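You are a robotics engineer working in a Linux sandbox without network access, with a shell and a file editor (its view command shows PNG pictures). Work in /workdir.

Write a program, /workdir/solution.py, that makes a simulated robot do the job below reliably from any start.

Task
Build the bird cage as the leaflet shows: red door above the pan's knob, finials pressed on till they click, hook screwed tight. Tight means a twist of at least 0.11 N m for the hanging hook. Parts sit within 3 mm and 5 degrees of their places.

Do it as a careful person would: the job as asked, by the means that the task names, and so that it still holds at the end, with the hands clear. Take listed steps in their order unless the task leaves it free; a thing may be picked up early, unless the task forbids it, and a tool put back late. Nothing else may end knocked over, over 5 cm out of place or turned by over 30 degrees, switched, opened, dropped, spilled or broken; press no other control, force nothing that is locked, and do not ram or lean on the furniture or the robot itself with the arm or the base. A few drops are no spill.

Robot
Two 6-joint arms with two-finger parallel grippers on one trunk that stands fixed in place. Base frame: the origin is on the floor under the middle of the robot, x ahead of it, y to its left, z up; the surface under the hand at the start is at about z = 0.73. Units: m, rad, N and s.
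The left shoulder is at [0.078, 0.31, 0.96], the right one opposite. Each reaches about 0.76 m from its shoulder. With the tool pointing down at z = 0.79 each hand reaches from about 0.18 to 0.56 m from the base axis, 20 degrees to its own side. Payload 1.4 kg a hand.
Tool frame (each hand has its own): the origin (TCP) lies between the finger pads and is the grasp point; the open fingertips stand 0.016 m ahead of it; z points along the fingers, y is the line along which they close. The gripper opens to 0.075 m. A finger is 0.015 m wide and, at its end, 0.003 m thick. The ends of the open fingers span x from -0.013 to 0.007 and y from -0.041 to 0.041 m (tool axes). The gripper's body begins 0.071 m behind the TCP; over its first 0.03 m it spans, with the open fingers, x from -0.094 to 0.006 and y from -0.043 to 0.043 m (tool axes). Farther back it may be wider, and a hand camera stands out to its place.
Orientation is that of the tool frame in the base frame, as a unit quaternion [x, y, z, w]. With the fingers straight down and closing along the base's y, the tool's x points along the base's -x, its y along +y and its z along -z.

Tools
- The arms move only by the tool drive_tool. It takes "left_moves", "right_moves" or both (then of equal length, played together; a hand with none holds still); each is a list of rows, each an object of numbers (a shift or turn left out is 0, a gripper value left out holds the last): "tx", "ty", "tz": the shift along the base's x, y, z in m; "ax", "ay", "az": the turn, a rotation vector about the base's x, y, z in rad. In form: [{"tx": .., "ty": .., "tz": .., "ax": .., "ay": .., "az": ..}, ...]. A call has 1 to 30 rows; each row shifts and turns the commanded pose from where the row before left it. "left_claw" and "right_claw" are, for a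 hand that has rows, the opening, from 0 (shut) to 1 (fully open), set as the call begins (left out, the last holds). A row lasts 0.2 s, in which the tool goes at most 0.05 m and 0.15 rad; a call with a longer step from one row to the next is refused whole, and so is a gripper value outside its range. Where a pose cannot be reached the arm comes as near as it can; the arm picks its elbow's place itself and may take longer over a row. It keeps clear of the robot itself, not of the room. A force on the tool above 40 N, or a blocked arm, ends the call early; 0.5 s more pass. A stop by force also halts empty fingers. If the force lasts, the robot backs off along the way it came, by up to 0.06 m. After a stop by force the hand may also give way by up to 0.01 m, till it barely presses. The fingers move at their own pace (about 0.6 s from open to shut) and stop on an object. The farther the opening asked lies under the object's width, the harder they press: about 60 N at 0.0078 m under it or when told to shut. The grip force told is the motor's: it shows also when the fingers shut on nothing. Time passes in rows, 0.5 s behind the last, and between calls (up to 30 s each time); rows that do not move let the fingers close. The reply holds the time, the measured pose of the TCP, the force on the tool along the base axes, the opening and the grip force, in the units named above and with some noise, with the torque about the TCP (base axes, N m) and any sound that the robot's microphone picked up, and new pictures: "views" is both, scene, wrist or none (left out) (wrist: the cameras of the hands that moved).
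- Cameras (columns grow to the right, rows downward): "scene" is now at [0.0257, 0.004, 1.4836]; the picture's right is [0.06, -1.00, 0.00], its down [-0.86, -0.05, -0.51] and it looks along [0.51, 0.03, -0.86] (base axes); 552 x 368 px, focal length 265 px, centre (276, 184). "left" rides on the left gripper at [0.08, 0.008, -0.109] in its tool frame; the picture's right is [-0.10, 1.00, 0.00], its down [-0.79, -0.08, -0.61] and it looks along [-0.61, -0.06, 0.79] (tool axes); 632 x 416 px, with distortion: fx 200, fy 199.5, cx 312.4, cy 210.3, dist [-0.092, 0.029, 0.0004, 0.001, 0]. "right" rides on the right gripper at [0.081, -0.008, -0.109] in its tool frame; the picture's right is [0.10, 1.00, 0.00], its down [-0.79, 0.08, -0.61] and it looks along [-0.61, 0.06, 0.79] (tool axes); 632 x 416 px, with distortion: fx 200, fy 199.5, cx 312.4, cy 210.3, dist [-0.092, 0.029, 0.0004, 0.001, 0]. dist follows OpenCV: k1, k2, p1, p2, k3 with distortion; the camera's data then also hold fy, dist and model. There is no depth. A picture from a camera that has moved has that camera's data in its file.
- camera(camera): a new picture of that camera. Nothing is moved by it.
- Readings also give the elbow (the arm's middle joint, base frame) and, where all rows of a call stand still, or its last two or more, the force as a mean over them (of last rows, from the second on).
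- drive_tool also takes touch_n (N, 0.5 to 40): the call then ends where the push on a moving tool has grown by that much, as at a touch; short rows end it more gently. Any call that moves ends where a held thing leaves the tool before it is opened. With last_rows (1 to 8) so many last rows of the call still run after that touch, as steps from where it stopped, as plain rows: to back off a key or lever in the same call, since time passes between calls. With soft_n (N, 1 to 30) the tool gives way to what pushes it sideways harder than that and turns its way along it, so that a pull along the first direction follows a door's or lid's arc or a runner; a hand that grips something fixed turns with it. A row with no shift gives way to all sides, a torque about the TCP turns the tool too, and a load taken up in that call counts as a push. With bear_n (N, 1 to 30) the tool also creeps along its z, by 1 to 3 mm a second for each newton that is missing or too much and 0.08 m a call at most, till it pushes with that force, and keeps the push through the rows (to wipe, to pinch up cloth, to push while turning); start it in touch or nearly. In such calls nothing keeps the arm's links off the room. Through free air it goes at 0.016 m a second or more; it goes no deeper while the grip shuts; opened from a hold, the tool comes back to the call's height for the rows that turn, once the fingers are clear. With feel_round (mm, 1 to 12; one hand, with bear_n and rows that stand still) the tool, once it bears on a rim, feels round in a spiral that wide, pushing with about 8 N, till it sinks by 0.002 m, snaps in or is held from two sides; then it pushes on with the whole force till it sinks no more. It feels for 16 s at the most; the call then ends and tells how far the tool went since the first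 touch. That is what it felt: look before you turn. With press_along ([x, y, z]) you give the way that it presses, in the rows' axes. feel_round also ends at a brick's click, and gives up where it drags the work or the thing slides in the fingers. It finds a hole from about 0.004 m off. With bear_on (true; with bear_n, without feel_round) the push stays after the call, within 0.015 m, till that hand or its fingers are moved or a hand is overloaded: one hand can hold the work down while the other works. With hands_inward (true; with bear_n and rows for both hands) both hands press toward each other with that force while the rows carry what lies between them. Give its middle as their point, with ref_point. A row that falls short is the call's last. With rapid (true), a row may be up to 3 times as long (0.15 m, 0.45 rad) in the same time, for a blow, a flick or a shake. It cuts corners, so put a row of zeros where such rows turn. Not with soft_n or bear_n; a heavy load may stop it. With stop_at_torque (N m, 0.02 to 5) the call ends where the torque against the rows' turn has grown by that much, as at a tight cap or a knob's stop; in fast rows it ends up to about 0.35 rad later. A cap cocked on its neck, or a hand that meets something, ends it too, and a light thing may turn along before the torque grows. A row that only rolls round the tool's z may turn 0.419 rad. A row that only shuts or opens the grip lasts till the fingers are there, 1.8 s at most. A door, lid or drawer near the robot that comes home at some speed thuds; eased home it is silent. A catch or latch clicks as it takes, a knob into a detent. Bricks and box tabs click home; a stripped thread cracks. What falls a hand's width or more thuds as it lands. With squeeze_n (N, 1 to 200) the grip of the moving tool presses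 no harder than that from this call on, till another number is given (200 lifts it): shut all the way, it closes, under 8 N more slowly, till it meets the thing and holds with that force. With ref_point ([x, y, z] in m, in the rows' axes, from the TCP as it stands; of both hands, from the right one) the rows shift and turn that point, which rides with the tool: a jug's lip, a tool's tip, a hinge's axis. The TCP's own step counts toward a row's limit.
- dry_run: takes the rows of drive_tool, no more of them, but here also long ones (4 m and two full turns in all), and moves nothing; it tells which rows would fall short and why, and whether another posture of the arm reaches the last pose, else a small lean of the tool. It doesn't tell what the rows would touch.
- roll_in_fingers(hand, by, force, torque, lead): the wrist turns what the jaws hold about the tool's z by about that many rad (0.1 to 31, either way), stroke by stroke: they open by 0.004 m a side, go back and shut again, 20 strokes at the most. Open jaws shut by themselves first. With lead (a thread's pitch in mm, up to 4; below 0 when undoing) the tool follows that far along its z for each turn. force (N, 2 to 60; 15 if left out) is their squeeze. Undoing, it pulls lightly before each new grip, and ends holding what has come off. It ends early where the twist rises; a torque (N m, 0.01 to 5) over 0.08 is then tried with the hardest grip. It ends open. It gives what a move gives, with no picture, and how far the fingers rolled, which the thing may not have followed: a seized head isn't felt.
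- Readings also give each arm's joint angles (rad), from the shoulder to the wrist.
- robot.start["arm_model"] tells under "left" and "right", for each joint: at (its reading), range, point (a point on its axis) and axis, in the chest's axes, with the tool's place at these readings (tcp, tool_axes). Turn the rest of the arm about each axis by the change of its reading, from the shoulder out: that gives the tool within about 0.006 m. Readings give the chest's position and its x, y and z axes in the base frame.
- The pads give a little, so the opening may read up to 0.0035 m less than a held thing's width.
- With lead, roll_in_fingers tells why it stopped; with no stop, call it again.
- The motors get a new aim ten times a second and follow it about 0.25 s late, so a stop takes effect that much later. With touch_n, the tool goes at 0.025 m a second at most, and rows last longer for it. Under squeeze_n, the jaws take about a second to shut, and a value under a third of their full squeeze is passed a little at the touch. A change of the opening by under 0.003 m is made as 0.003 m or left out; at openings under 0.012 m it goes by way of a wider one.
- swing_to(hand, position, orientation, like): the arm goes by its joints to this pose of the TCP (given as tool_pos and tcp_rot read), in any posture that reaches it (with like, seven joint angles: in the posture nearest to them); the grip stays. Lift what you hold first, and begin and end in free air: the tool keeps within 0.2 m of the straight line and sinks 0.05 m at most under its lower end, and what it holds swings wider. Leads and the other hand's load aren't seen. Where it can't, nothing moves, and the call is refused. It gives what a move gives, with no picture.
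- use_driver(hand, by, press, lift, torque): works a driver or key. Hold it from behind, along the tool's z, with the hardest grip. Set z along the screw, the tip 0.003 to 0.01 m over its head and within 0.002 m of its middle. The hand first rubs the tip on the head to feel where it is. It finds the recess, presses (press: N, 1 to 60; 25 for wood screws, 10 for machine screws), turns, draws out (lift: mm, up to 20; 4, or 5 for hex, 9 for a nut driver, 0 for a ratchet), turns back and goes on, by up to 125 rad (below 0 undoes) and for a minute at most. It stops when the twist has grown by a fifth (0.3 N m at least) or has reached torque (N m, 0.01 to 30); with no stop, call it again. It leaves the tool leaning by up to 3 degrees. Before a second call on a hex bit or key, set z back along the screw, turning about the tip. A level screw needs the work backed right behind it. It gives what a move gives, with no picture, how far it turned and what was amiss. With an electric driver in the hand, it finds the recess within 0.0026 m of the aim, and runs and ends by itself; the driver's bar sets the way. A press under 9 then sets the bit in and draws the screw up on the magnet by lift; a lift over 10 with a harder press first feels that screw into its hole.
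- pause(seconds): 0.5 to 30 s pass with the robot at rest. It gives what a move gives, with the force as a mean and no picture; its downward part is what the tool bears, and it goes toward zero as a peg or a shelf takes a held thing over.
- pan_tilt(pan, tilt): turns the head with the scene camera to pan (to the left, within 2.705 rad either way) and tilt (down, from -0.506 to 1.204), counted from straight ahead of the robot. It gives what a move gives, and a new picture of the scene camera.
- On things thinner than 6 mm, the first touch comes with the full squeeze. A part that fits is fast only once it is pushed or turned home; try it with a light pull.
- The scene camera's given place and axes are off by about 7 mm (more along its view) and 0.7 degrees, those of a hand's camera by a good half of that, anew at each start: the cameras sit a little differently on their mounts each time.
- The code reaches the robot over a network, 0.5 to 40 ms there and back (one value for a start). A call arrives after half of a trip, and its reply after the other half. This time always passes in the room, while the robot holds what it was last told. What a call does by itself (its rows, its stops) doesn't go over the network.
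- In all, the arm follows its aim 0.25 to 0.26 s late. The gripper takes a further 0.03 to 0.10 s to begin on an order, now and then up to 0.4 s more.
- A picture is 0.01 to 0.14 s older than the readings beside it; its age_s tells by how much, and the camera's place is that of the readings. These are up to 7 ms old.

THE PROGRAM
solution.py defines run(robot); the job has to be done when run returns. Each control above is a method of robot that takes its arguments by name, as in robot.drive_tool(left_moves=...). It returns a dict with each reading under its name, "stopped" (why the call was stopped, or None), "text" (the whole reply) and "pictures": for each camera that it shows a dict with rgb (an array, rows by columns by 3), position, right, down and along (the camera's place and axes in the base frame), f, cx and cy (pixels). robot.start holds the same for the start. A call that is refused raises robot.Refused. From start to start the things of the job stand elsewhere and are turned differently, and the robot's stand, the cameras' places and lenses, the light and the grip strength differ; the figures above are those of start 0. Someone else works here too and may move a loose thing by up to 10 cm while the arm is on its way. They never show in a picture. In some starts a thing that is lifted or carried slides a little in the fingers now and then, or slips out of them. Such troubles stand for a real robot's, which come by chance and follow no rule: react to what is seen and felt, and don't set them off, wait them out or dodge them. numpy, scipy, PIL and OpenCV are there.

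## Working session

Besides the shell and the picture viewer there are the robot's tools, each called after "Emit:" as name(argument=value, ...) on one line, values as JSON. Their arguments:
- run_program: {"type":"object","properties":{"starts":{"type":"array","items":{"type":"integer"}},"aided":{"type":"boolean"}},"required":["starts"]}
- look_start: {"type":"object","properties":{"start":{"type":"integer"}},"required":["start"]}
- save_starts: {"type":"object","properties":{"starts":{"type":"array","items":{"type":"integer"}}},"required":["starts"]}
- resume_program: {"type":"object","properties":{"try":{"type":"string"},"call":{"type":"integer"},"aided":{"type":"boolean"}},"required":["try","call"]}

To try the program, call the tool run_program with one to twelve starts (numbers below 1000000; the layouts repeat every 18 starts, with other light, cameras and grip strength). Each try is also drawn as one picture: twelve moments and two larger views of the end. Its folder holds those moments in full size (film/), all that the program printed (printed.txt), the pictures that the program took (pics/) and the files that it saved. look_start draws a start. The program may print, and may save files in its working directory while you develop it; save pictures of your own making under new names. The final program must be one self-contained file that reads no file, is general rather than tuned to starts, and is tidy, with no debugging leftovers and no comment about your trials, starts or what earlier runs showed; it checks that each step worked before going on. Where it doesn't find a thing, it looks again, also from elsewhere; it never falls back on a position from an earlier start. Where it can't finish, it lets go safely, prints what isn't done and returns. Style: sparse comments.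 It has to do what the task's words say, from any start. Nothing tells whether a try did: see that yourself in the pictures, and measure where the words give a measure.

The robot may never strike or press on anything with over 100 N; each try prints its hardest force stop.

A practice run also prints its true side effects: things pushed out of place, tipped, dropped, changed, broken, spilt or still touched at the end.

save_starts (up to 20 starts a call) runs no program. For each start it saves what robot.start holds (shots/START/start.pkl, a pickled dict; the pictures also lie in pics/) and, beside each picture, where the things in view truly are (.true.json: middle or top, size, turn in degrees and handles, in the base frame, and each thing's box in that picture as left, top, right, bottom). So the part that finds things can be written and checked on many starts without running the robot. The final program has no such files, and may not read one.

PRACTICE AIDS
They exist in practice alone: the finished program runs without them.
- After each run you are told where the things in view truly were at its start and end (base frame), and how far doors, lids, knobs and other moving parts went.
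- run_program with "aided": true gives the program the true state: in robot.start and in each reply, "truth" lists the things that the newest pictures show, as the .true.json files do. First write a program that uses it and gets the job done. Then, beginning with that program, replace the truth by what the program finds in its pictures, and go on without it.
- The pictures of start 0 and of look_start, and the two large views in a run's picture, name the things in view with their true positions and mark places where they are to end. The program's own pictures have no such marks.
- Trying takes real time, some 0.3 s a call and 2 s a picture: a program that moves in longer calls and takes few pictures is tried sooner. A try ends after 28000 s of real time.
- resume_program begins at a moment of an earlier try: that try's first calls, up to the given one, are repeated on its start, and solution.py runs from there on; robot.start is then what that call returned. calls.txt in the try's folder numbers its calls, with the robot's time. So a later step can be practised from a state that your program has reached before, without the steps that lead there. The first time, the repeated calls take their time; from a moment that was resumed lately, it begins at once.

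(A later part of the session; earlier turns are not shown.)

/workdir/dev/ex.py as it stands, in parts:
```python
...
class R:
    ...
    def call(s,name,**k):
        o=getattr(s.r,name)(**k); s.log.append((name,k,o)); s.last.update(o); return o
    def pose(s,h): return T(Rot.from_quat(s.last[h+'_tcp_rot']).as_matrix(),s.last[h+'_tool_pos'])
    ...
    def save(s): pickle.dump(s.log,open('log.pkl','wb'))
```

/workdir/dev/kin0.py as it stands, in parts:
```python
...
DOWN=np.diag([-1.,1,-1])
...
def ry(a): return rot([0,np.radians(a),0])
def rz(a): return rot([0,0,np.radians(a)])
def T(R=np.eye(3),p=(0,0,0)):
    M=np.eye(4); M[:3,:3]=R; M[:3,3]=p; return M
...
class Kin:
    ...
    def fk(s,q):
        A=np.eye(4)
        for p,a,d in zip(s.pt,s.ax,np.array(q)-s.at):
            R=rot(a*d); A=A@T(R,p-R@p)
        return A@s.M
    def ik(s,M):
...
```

View /workdir/v/a.png

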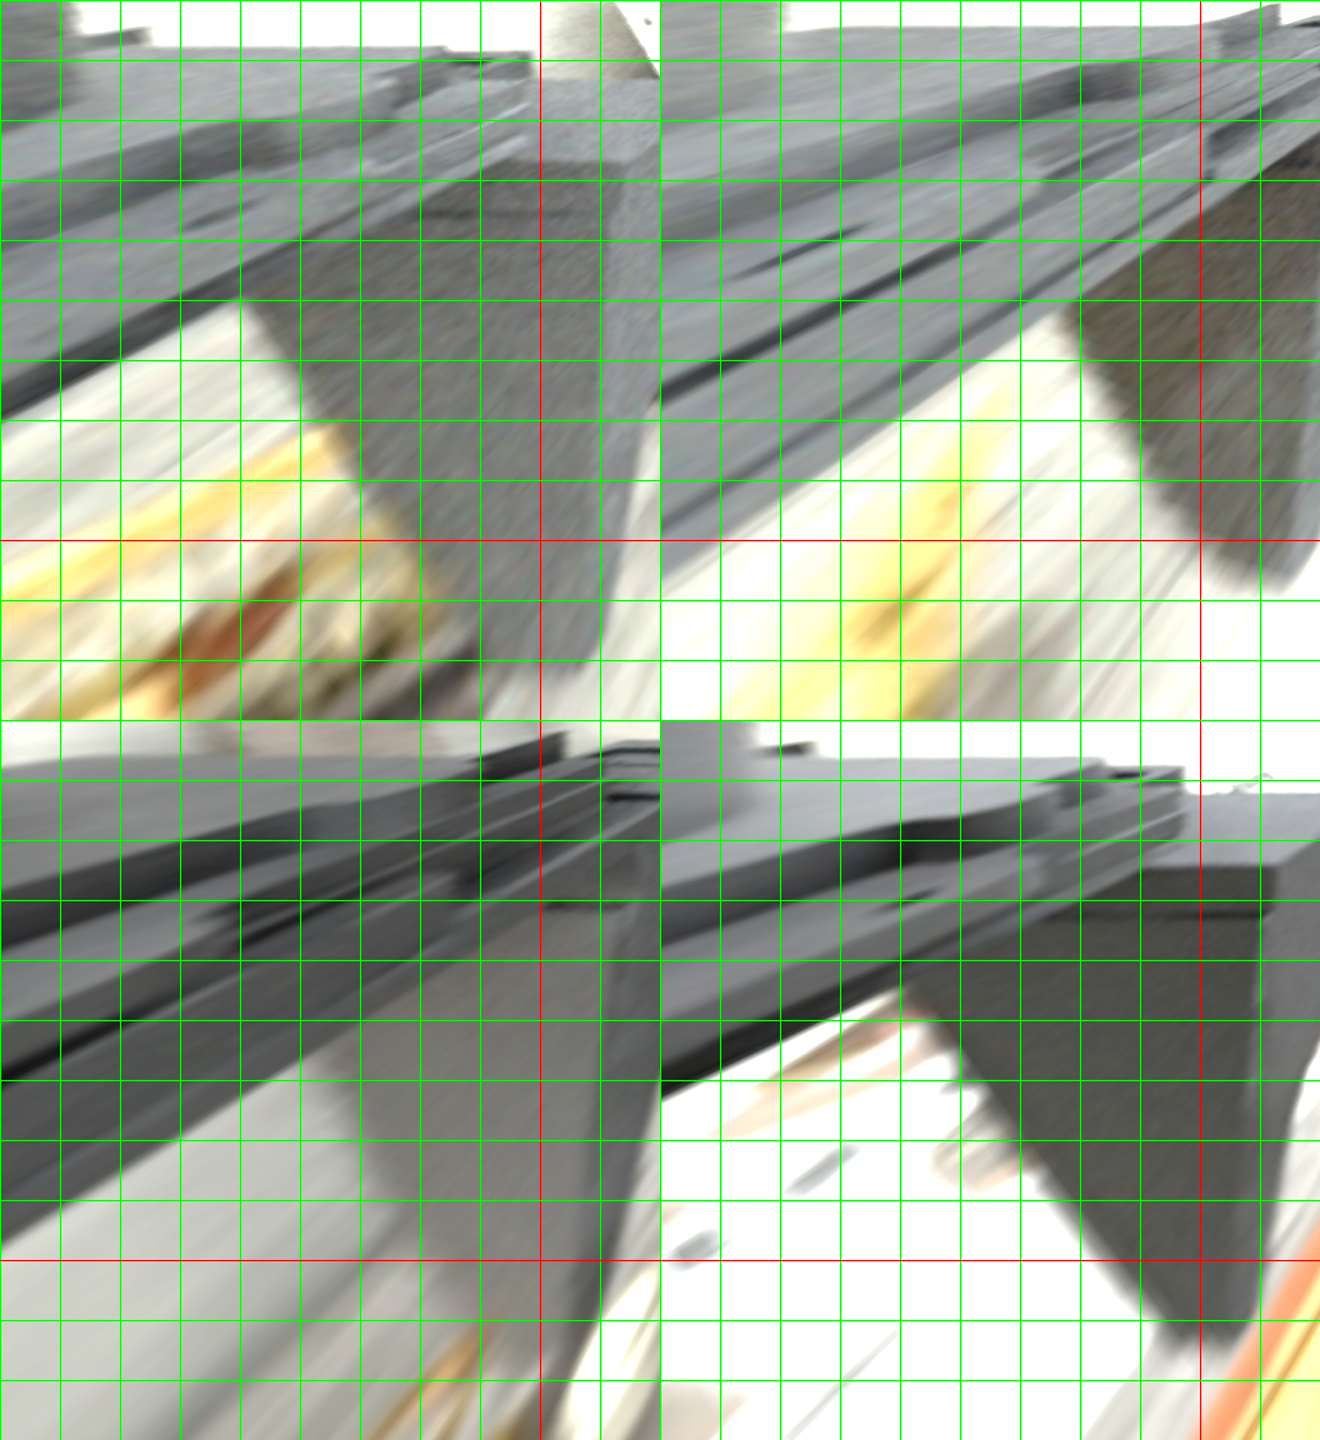

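View /workdir/v/b.png

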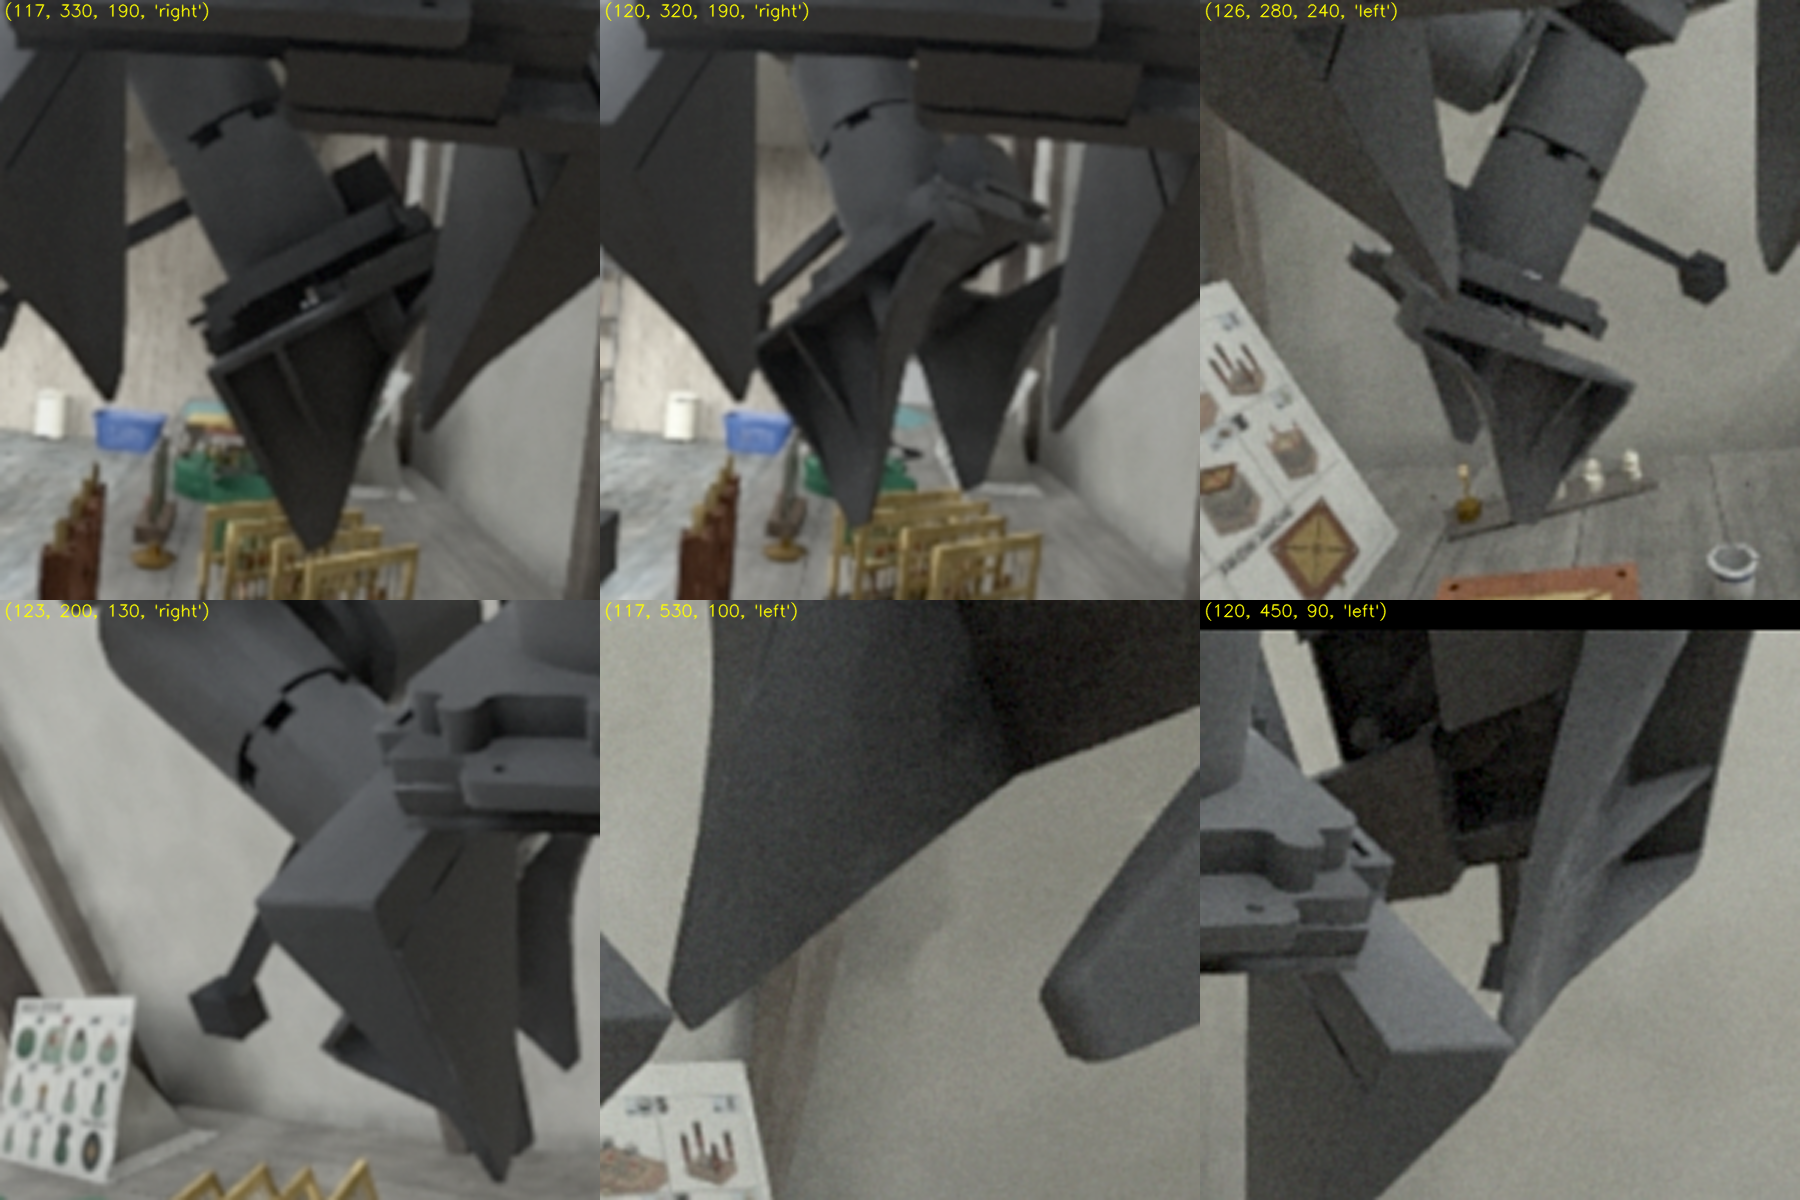

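```bash
cd /workdir && cat > solution.py <<'E'
import sys,time; sys.path.insert(0,'/workdir/dev')
from ex import *
def run(robot):
    r=R(robot); K={h:Kin(robot.start,h) for h in ('left','right')}
    cmd={h:r.pose(h) for h in K}; out=[]
    def go(Q,tag,zeros=1):
        rows={}; n=1
        for h in K:
            A,B=cmd[h],K[h].fk(Q[h]); n=max(n,int(np.linalg.norm((B-A)[:3,3])/.035)+1,int(np.linalg.norm(Rot.from_matrix(B[:3,:3]@A[:3,:3].T).as_rotvec())/.11)+1)
        for h in K:
            A,B=cmd[h],K[h].fk(Q[h]); d=np.r_[(B-A)[:3,3],Rot.from_matrix(B[:3,:3]@A[:3,:3].T).as_rotvec()]
            rows[h+'_moves']=[dict(zip(['tx','ty','tz','ax','ay','az'],map(float,d/n)))]*n+[{}]*zeros; cmd[h]=B
        o=r.call('drive_tool',**rows,views='none')
        out.append((tag,{h:(cmd[h].copy(),r.pose(h),np.array(o[h+'_joint angles'])[J],o[h+'_force'],o[h+'_torque']) for h in K}))
        if o['stopped'] or 'reach' in o['text']: print(tag,o['text'])
    rng=np.random.default_rng(0)
    for i,(az,tl,p) in enumerate(((0,20,(.40,.2,1.0)),(-30,35,(.55,.17,1.03)),(10,10,(.28,.25,1.0)))):
        Q0={'left':K['left'].ik(T(rz(az)@ry(-tl)@DOWN,p)),'right':K['right'].ik(T(rz(-az)@ry(-tl)@DOWN,(p[0],-p[1],p[2]-.14)))}
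        print(Q0)
        go(Q0,'to')
        s=rng.choice([-1,1],6)
        for a in [.04,.02,.03]+list(np.arange(.026,-.011,-.003))+list(np.arange(-.007,.03,.003)):
            go({h:Q0[h]+s*a for h in K},'ramp%d'%i)
        for k in range(14):
            d=rng.normal(size=6)*.025
            go({h:Q0[h]+d for h in K},'rand%d'%i,zeros=k%2*2)
    pickle.dump(out,open('out.pkl','wb')); r.save()
E
```

```text
(no output)
```

Emit:
run_program(starts=[1,4], aided=true)

```text
start 1: the program ran to its end; ended at 128 s after 132 calls; force stops 0; side effects: none; picture: runs/006_start1/film.png
truly, at the start (base frame, m): cage base middle [0.492, 0.08, 0.753], turned -90.0 degrees; sliding pan middle [0.31, 0.075, 0.739], turned 4.0 degrees; floor grate middle [0.284, -0.114, 0.739], turned -95.0 degrees; feed cup middle [0.34, -0.237, 0.745], turned 9.0 degrees; feed cup middle [0.261, -0.246, 0.745], turned -140.0 degrees; grooved post middle [0.273, 0.413, 0.832], turned -85.0 degrees; grooved post middle [0.277, 0.361, 0.832], turned -85.0 degrees; grooved post middle [0.282, 0.309, 0.832], turned -88.0 degrees; grooved post middle [0.286, 0.257, 0.832], turned -80.0 degrees; door panel middle [0.449, 0.514, 0.807], turned 29.0 degrees; plain long panel middle [0.474, 0.468, 0.807], turned 29.0 degrees; short panel middle [0.496, 0.428, 0.807], turned 29.0 degrees; short panel middle [0.521, 0.382, 0.807], turned 29.0 degrees; perch middle [0.428, 0.266, 0.751], turned -80.0 degrees; perch middle [0.435, 0.226, 0.751], turned -80.0 degrees; cage roof middle [0.494, -0.159, 0.759], turned -86.0 degrees
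truly, at the end (base frame, m): cage base middle [0.492, 0.08, 0.753], turned -90.0 degrees; sliding pan middle [0.31, 0.075, 0.739], turned 4.0 degrees; floor grate middle [0.284, -0.114, 0.739], turned -95.0 degrees; feed cup middle [0.34, -0.237, 0.745], turned 9.0 degrees; feed cup middle [0.261, -0.246, 0.745], turned -140.0 degrees; grooved post middle [0.273, 0.413, 0.832], turned -85.0 degrees; grooved post middle [0.277, 0.361, 0.832], turned -85.0 degrees; grooved post middle [0.282, 0.309, 0.832], turned -88.0 degrees; grooved post middle [0.286, 0.257, 0.832], turned -80.0 degrees; door panel middle [0.449, 0.514, 0.807], turned 29.0 degrees; plain long panel middle [0.474, 0.468, 0.807], turned 29.0 degrees; short panel middle [0.496, 0.428, 0.807], turned 29.0 degrees; short panel middle [0.521, 0.382, 0.807], turned 29.0 degrees; perch middle [0.428, 0.266, 0.751], turned -80.0 degrees; perch middle [0.435, 0.226, 0.751], turned -80.0 degrees; cage roof middle [0.494, -0.159, 0.759], turned -86.0 degrees
{'left': array([0.29854999, 0.16848858, 1.55919722, 1.07913116, 1.67156676,
       0.28150891]), 'right': array([0.29854999, 0.26937184, 2.00702936, 0.53041576, 1.67156676,
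       0.28150891])}
{'left': array([ 0.22530399,  0.59651879,  0.91364845,  1.04161182,  1.40141882,
       -0.24673199]), 'right': array([ 0.22530399,  0.58601458,  1.49288251,  0.47288199,  1.40141882,
       -0.24673199])}
{'left': array([ 0.19928565, -0.16637242,  1.8820002 ,  1.26326606,  1.63425052,
        0.36864348]), 'right': array([ 0.19928565, -0.05647345,  2.35956545,  0.67580183,  1.63425052,
        0.36864348])}

start 4: the program ran to its end; ended at 132 s after 132 calls; force stops 0; side effects: none; picture: runs/006_start4/film.png
truly, at the start (base frame, m): cage base middle [0.544, 0.032, 0.753], turned -90.0 degrees; sliding pan middle [0.356, 0.019, 0.739], turned -1.0 degrees; floor grate middle [0.343, -0.203, 0.739], turned 78.0 degrees; feed cup middle [0.492, -0.453, 0.745], turned 63.0 degrees; feed cup middle [0.326, -0.435, 0.745], turned -89.0 degrees; grooved post middle [0.32, 0.407, 0.832], turned -98.0 degrees; grooved post middle [0.313, 0.356, 0.832], turned -98.0 degrees; grooved post middle [0.306, 0.304, 0.832], turned -98.0 degrees; grooved post middle [0.3, 0.253, 0.832], turned -98.0 degrees; door panel middle [0.574, 0.471, 0.807], turned -1.0 degrees; plain long panel middle [0.573, 0.419, 0.807], turned -1.0 degrees; short panel middle [0.572, 0.373, 0.807], turned -1.0 degrees; short panel middle [0.571, 0.321, 0.807], turned -1.0 degrees; perch middle [0.588, 0.231, 0.751], turned -113.0 degrees; perch middle [0.572, 0.194, 0.751], turned -113.0 degrees; cage roof middle [0.546, -0.223, 0.759], turned -81.0 degrees
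truly, at the end (base frame, m): cage base middle [0.544, 0.032, 0.753], turned -90.0 degrees; sliding pan middle [0.356, 0.019, 0.739], turned -1.0 degrees; floor grate middle [0.343, -0.203, 0.739], turned 78.0 degrees; feed cup middle [0.492, -0.453, 0.745], turned 63.0 degrees; feed cup middle [0.326, -0.435, 0.745], turned -89.0 degrees; grooved post middle [0.32, 0.407, 0.832], turned -98.0 degrees; grooved post middle [0.313, 0.356, 0.832], turned -98.0 degrees; grooved post middle [0.306, 0.304, 0.832], turned -98.0 degrees; grooved post middle [0.3, 0.253, 0.832], turned -98.0 degrees; door panel middle [0.574, 0.471, 0.807], turned -1.0 degrees; plain long panel middle [0.573, 0.419, 0.807], turned -1.0 degrees; short panel middle [0.572, 0.373, 0.807], turned -1.0 degrees; short panel middle [0.571, 0.321, 0.807], turned -1.0 degrees; perch middle [0.588, 0.231, 0.751], turned -113.0 degrees; perch middle [0.572, 0.194, 0.751], turned -113.0 degrees; cage roof middle [0.546, -0.223, 0.759], turned -81.0 degrees
{'left': array([0.2983269 , 0.16902889, 1.55975681, 1.07800996, 1.67149346,
       0.28129713]), 'right': array([0.29825445, 0.27129597, 2.0058374 , 0.52965539, 1.67146966,
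       0.28122835])}
{'left': array([ 0.22516282,  0.59697533,  0.9141522 ,  1.04067161,  1.40134031,
       -0.24685102]), 'right': array([ 0.22514775,  0.58793119,  1.49104337,  0.47282672,  1.40133192,
       -0.24686373])}
{'left': array([ 0.19903873, -0.16583517,  1.88275144,  1.26196208,  1.63421052,
        0.36839932]), 'right': array([ 0.19903705, -0.05421889,  2.3588097 ,  0.67428743,  1.63421025,
        0.36839766])}
```

```bash
cd /workdir && cat > dev/fric.py <<'E'
import sys,pickle; sys.path.insert(0,'/workdir/dev')
from kin0 import *
np.set_printoptions(suppress=True,linewidth=170,precision=1)
run=sys.argv[1]
L=pickle.load(open(run+'/log.pkl','rb')); out=pickle.load(open(run+'/out.pkl','rb'))
h=sys.argv[2]; k=Kin(L[0][2],h); prev=None
for tag,d in out[:int(sys.argv[3])]:
    C,M,q,f,t=d[h]; qc=k.ik(C); qm=k.ik(M)
    if prev is not None: print(tag,'dcmd',(qc-prev[0])*1000,' dq',(qm-prev[1])*1000,' e',(qc-qm)*1000,np.array(f))
    prev=(qc,qm)
E
python3 dev/fric.py runs/006_start1 left 45
```

```text
ramp0 dcmd [ 40.1  40.1  39.9 -40.  -39.9 -39.9]  dq [ 35.1  42.3  27.8 -38.4 -29.8 -29.6]  e [  2.4  -2.5  17.9 -13.4  -6.1  -7.7] [-0.1 -0.4 -1.1]
ramp0 dcmd [-20.1 -20.  -20.   20.   20.   20. ]  dq [-12.3  -7.8 -11.2  14.1  11.4   8. ]  e [ -5.3 -14.6   9.1  -7.5   2.5   4.2] [ 0.4 -0.5 -0.1]
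ramp0 dcmd [ 10.  10.  10. -10. -10. -10.]  dq [ 2.  -0.2  5.  -8.7 -5.1 -1.5]  e [ 2.8 -4.5 14.1 -8.8 -2.4 -4.3] [ 0.3 -0.1  0.5]
ramp0 dcmd [-4. -4. -4.  4.  4.  4.]  dq [-0.6  0.8 -2.   3.1 -0.7 -0.5]  e [-0.6 -9.3 12.1 -7.8  2.4  0.2] [ 0.4 -0.2  0.7]
ramp0 dcmd [-3. -3. -3.  3.  3.  3.]  dq [-0.5 -3.4  2.2 -1.8  3.8  4.9]  e [-3.1 -8.8  6.9 -3.   1.6 -1.7] [ 0.5 -0.5  0.7]
ramp0 dcmd [-3. -3. -3.  3.  3.  3.]  dq [-1.1 -0.6 -1.3  3.1  3.8  0.4]  e [ -5.  -11.2   5.3  -3.    0.8   0.9] [-0.2 -0.5 -0.1]
ramp0 dcmd [-3. -3. -3.  3.  3.  3.]  dq [-3.8 -1.5 -4.1  2.3  3.1  3.7]  e [ -4.2 -12.7   6.4  -2.4   0.7   0.2] [-0.7 -0.3 -0.3]
ramp0 dcmd [-3. -3. -3.  3.  3.  3.]  dq [-5.6 -8.2 -1.3  3.5  0.9  0. ]  e [-1.6 -7.5  4.6 -2.9  2.9  3.2] [ 0.5 -0.2 -0.3]
ramp0 dcmd [-3. -3. -3.  3.  3.  3.]  dq [ 0.1 -2.7  0.3  1.   3.5  5.5]  e [-4.7 -7.9  1.4 -0.9  2.4  0.7] [ 0.4  0.2 -0.3]
ramp0 dcmd [-3. -3. -3.  3.  3.  3.]  dq [-3.1 -1.9 -8.5  4.8  2.3  6.5]  e [-4.6 -9.   6.9 -2.7  3.1 -2.8] [ 1.  -1.4  1.3]
ramp0 dcmd [-3. -3. -3.  3.  3.  3.]  dq [-3.3 -2.1 -0.7  2.6 -0.4  0.8]  e [-4.3 -9.9  4.6 -2.4  6.5 -0.6] [ 0.1  0.2 -0.3]
ramp0 dcmd [-3. -3. -3.  3.  3.  3.]  dq [-5.3 -1.  -4.   5.4  1.2  0.6]  e [ -2.  -11.9   5.6  -4.7   8.3   1.8] [ 0.7 -0.7  0.2]
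ramp0 dcmd [-3. -3. -3.  3.  3.  3.]  dq [-2.5 -4.  -2.8  1.7  3.7  2.7]  e [ -2.5 -11.    5.4  -3.4   7.6   2.1] [ 0.7 -0.4 -0.6]
ramp0 dcmd [-3. -3. -3.  3.  3.  3.]  dq [-4.1 -0.7 -6.   5.2  2.8  5.5]  e [ -1.4 -13.2   8.4  -5.6   7.7  -0.4] [-1.3  0.  -0.8]
ramp0 dcmd [-3. -3. -3.  3.  3.  3.]  dq [-1.3 -7.9 -3.2  2.2  4.9  1.5]  e [-3.1 -8.3  8.6 -4.8  5.9  1.1] [ 0.6  0.9 -1.1]
ramp0 dcmd [-3. -3. -3.  3.  3.  3.]  dq [-3.2 -3.8  2.3 -2.   3.4  4.2]  e [-2.9 -7.5  3.3  0.2  5.5 -0.1] [ 0.3  0.5 -0.3]
ramp0 dcmd [ 3.  3.  3. -3. -3. -3.]  dq [ 1.  -0.   0.5 -0.4 -0.  -1. ]  e [-0.9 -4.5  5.8 -2.4  2.5 -2.1] [-0.5  0.3  1.2]
ramp0 dcmd [ 3.  3.  3. -3. -3. -3.]  dq [ 1.6 -0.1  3.3 -0.8  1.2 -2.5]  e [ 0.5 -1.4  5.5 -4.5 -1.7 -2.6] [-1.  -0.7 -0.7]
ramp0 dcmd [ 3.  3.  3. -3. -3. -3.]  dq [ 2.3  0.4  3.1 -4.1 -1.8 -1.5]  e [ 1.2  1.1  5.4 -3.4 -2.9 -4.1] [ 1.   0.5 -0.3]
ramp0 dcmd [ 3.  3.  3. -3. -3. -3.]  dq [ 5.7  2.4 -0.4  0.5  0.2 -0.3]  e [-1.5  1.8  8.8 -6.9 -6.1 -6.7] [0.6 0.1 0.1]
ramp0 dcmd [ 3.  3.  3. -3. -3. -3.]  dq [ 2.3  0.8  1.9 -1.4 -2.3 -1.2]  e [-0.8  3.9  9.8 -8.5 -6.8 -8.5] [ 0.2  0.5 -0.4]
ramp0 dcmd [ 3.  3.  3. -3. -3. -3.]  dq [ 2.   0.5  3.9 -3.4 -3.4 -7.5]  e [ 0.2  6.4  8.9 -8.1 -6.3 -4. ] [-0.5 -0.3 -0.4]
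ramp0 dcmd [ 3.  3.  3. -3. -3. -3.]  dq [ 3.7  4.2  8.1 -3.6  0.1  0.1]  e [-0.5  5.3  3.8 -7.5 -9.5 -7. ] [-0.2 -0.8  0.5]
ramp0 dcmd [ 3.  3.  3. -3. -3. -3.]  dq [ 3.6  3.2  4.8 -4.  -0.6 -0.2]  e [ -1.1   5.1   2.   -6.5 -11.8  -9.8] [-0.7 -0.5 -0.3]
ramp0 dcmd [ 3.  3.  3. -3. -3. -3.]  dq [  1.    6.3  -0.1  -3.  -10.2  -5.4]  e [ 1.   1.8  5.1 -6.5 -4.6 -7.5] [ 0.5 -0.7 -0.1]
ramp0 dcmd [ 3.  3.  3. -3. -3. -3.]  dq [-0.5  5.  -2.4  0.  -6.7 -9.4]  e [ 4.5 -0.2 10.6 -9.5 -0.9 -1.1] [-0.9  0.4 -1.1]
ramp0 dcmd [ 3.  3.  3. -3. -3. -3.]  dq [ 5.9  2.7  5.6 -5.5  2.5  1.6]  e [ 1.6  0.1  8.  -7.1 -6.4 -5.6] [ 0.2 -0.2  0.6]
ramp0 dcmd [ 3.  3.  3. -3. -3. -3.]  dq [ 4.4  0.4  5.1 -6.  -1.8 -3.5]  e [ 0.2  2.7  5.9 -4.  -7.6 -5.1] [0.6 0.8 0. ]
ramp0 dcmd [ 3.  3.  3. -3. -3. -3.]  dq [-0.2  3.6  2.1 -0.7 -3.9 -1.4]  e [ 3.5  2.1  6.7 -6.4 -6.7 -6.7] [ 0.2  0.4 -0.5]
rand0 dcmd [-26.5 -42.5 -19.8  61.5  52.7  11.3]  dq [-24.8 -35.3  -9.5  54.6  34.9  -1.3]  e [ 1.8 -5.1 -3.5  0.5 11.1  5.9] [-0.4  0.2 -0.3]
rand0 dcmd [-34.2  -2.1  -8.4 -90.5 -29.2 -13.5]  dq [-32.1  -1.  -13.5 -84.7 -14.6  -4.6]  e [-0.2 -6.2  1.6 -5.2 -3.5 -3. ] [-0.8  0.2 -0.4]
rand0 dcmd [13.3  1.9 -8.7 68.2 31.5 27.9]  dq [ 9.7 -1.3 -4.6 58.5 22.5 18.6]  e [ 3.3 -3.  -2.5  4.5  5.6  6.2] [0.2 0.3 0. ]
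rand0 dcmd [ 52.5  -3.   16.8  12.2 -23.7 -15.3]  dq [ 54.5  -0.7  18.3   3.7 -16.2  -4.5]  e [ 1.4 -5.4 -3.9 13.1 -1.9 -4.6] [ 0.8 -0.9  0.1]
rand0 dcmd [-57.2   5.2  -3.5 -47.7  -7.6  14.6]  dq [-49.4  -1.5   2.5 -33.8  -3.6  10.4]  e [-6.4  1.4 -9.9 -0.8 -5.9 -0.4] [ 0.1 -1.  -0.4]
rand0 dcmd [36.5 16.8  3.4  8.9  2.  23.5]  dq [24.7  6.4  8.3 -7.  -2.7 17.4]  e [  5.4  11.8 -14.8  15.1  -1.2   5.7] [0.5 0.2 0.8]
rand0 dcmd [ 23.8 -36.9  29.2  49.8  22.8 -13. ]  dq [ 22.8 -15.7  12.1  57.   15.3  -7.2]  e [ 6.4 -9.4  2.3  7.9  6.3 -0.1] [ 1.3 -0.3  0.6]
rand0 dcmd [-45.2  67.9  11.2  11.3  13.4   2.3]  dq [-36.   43.9  24.7  10.   16.7   3.1]  e [ -2.7  14.5 -11.2   9.2   3.1  -0.9] [0.1 0.1 0.4]
rand0 dcmd [-22.3 -36.5 -32.9 -77.  -23.1   1.9]  dq [-25.8 -15.9 -38.8 -67.7 -20.1  -1.9]  e [ 0.7 -6.  -5.3 -0.1  0.1  2.9] [ 1.7 -0.7  0.7]
rand0 dcmd [ 47.6 -29.5 -32.9  21.3 -39.2  32.7]  dq [ 43.4 -28.4 -32.9  16.7 -39.5  30.4]  e [ 4.8 -7.1 -5.4  4.5  0.5  5.3] [-0.1  0.1 -0.5]
rand0 dcmd [-29.8  37.8  10.3  50.3  62.3 -27.7]  dq [-21.5  27.7  -0.3  53.6  62.  -18. ]  e [-3.5  2.9  5.2  1.2  0.7 -4.4] [ 1.  -1.3  0.6]
rand0 dcmd [-42.7  -6.9  23.6 -14.5 -48.5  29.7]  dq [-44.5  -2.1  27.9  -9.  -44.1  25.6]  e [-1.6 -1.9  0.9 -4.2 -3.6 -0.3] [ 0.6 -0.9  0.2]
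rand0 dcmd [ 22.1 -17.8   6.2 -23.8  65.5 -40.8]  dq [ 16.9 -11.1   0.9 -19.1  55.3 -39.6]  e [ 3.6 -8.6  6.1 -9.   6.6 -1.5] [-1.3  0.2 -0.4]
rand0 dcmd [ 17.2   7.2 -50.9 -33.  -34.3   9.9]  dq [ 18.7  -0.8 -35.5 -35.4 -21.5   9.8]  e [ 2.  -0.7 -9.2 -6.5 -6.3 -1.4] [ 0.7 -0.1  0.7]
to dcmd [ -56.5  438.3 -620.7   -3.9 -285.5 -542. ]  dq [ -54.4  417.3 -595.4  -30.3 -287.2 -540.6]  e [ -0.1  20.3 -34.6  19.9  -4.5  -2.8] [-1.5 -0.1 -0.2]
```

```bash
cd /workdir && cat > dev/fric.py <<'E'
import sys,pickle; sys.path.insert(0,'/workdir/dev')
from kin0 import *
import cv2
np.set_printoptions(suppress=True,linewidth=170,precision=1)
W=np.full((1300,1700,3),255,np.uint8)
for r,(run,h) in enumerate([(a,b) for a in ('runs/006_start1','runs/006_start4') for b in ('left','right')]):
    L=pickle.load(open(run+'/log.pkl','rb')); out=pickle.load(open(run+'/out.pkl','rb'))
    k=Kin(L[0][2],h)
    QC=np.array([k.ik(d[h][0]) for t,d in out]); Q=np.array([d[h][2] for t,d in out]); E=(QC-Q)*1000
    P=np.array([(k.fk(d[h][2])-d[h][1])[:3,3] for t,d in out])*1000
    print(run,h,'fk-pos',P.mean(0),P.std(0),np.diff(P,axis=0).std(0))
    for j in range(6):
        y0=50+ (j*2+r%2)*105; x0=20+(r//2)*840
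        cv2.line(W,(x0,y0),(x0+800,y0),(200,200,200)); cv2.line(W,(x0,y0-20),(x0+800,y0-20),(230,230,230)); cv2.line(W,(x0,y0+20),(x0+800,y0+20),(230,230,230))
        cv2.putText(W,f'{h[0]}{j}',(x0,y0-25),0,.5,(0,0,0))
        for i in range(1,len(E)):
            c=(0,0,255) if QC[i,j]>QC[i-1,j] else (255,0,0)
            cv2.circle(W,(x0+6*i,int(y0-2*E[i,j])),2,c,-1)
cv2.imwrite('v/a.png',W)
E
python3 dev/fric.py
```

```text
runs/006_start1 left fk-pos [ 0.1  0.  -0.3] [0.2 0.3 0.3] [0.3 0.4 0.4]
runs/006_start1 right fk-pos [ 0.1  0.  -0.2] [0.2 0.3 0.3] [0.4 0.4 0.4]
runs/006_start4 left fk-pos [-0.1 -0.2  0. ] [0.2 0.3 0.3] [0.3 0.3 0.4]
runs/006_start4 right fk-pos [-0.3 -0.2  0.1] [0.3 0.3 0.3] [0.4 0.3 0.4]
```

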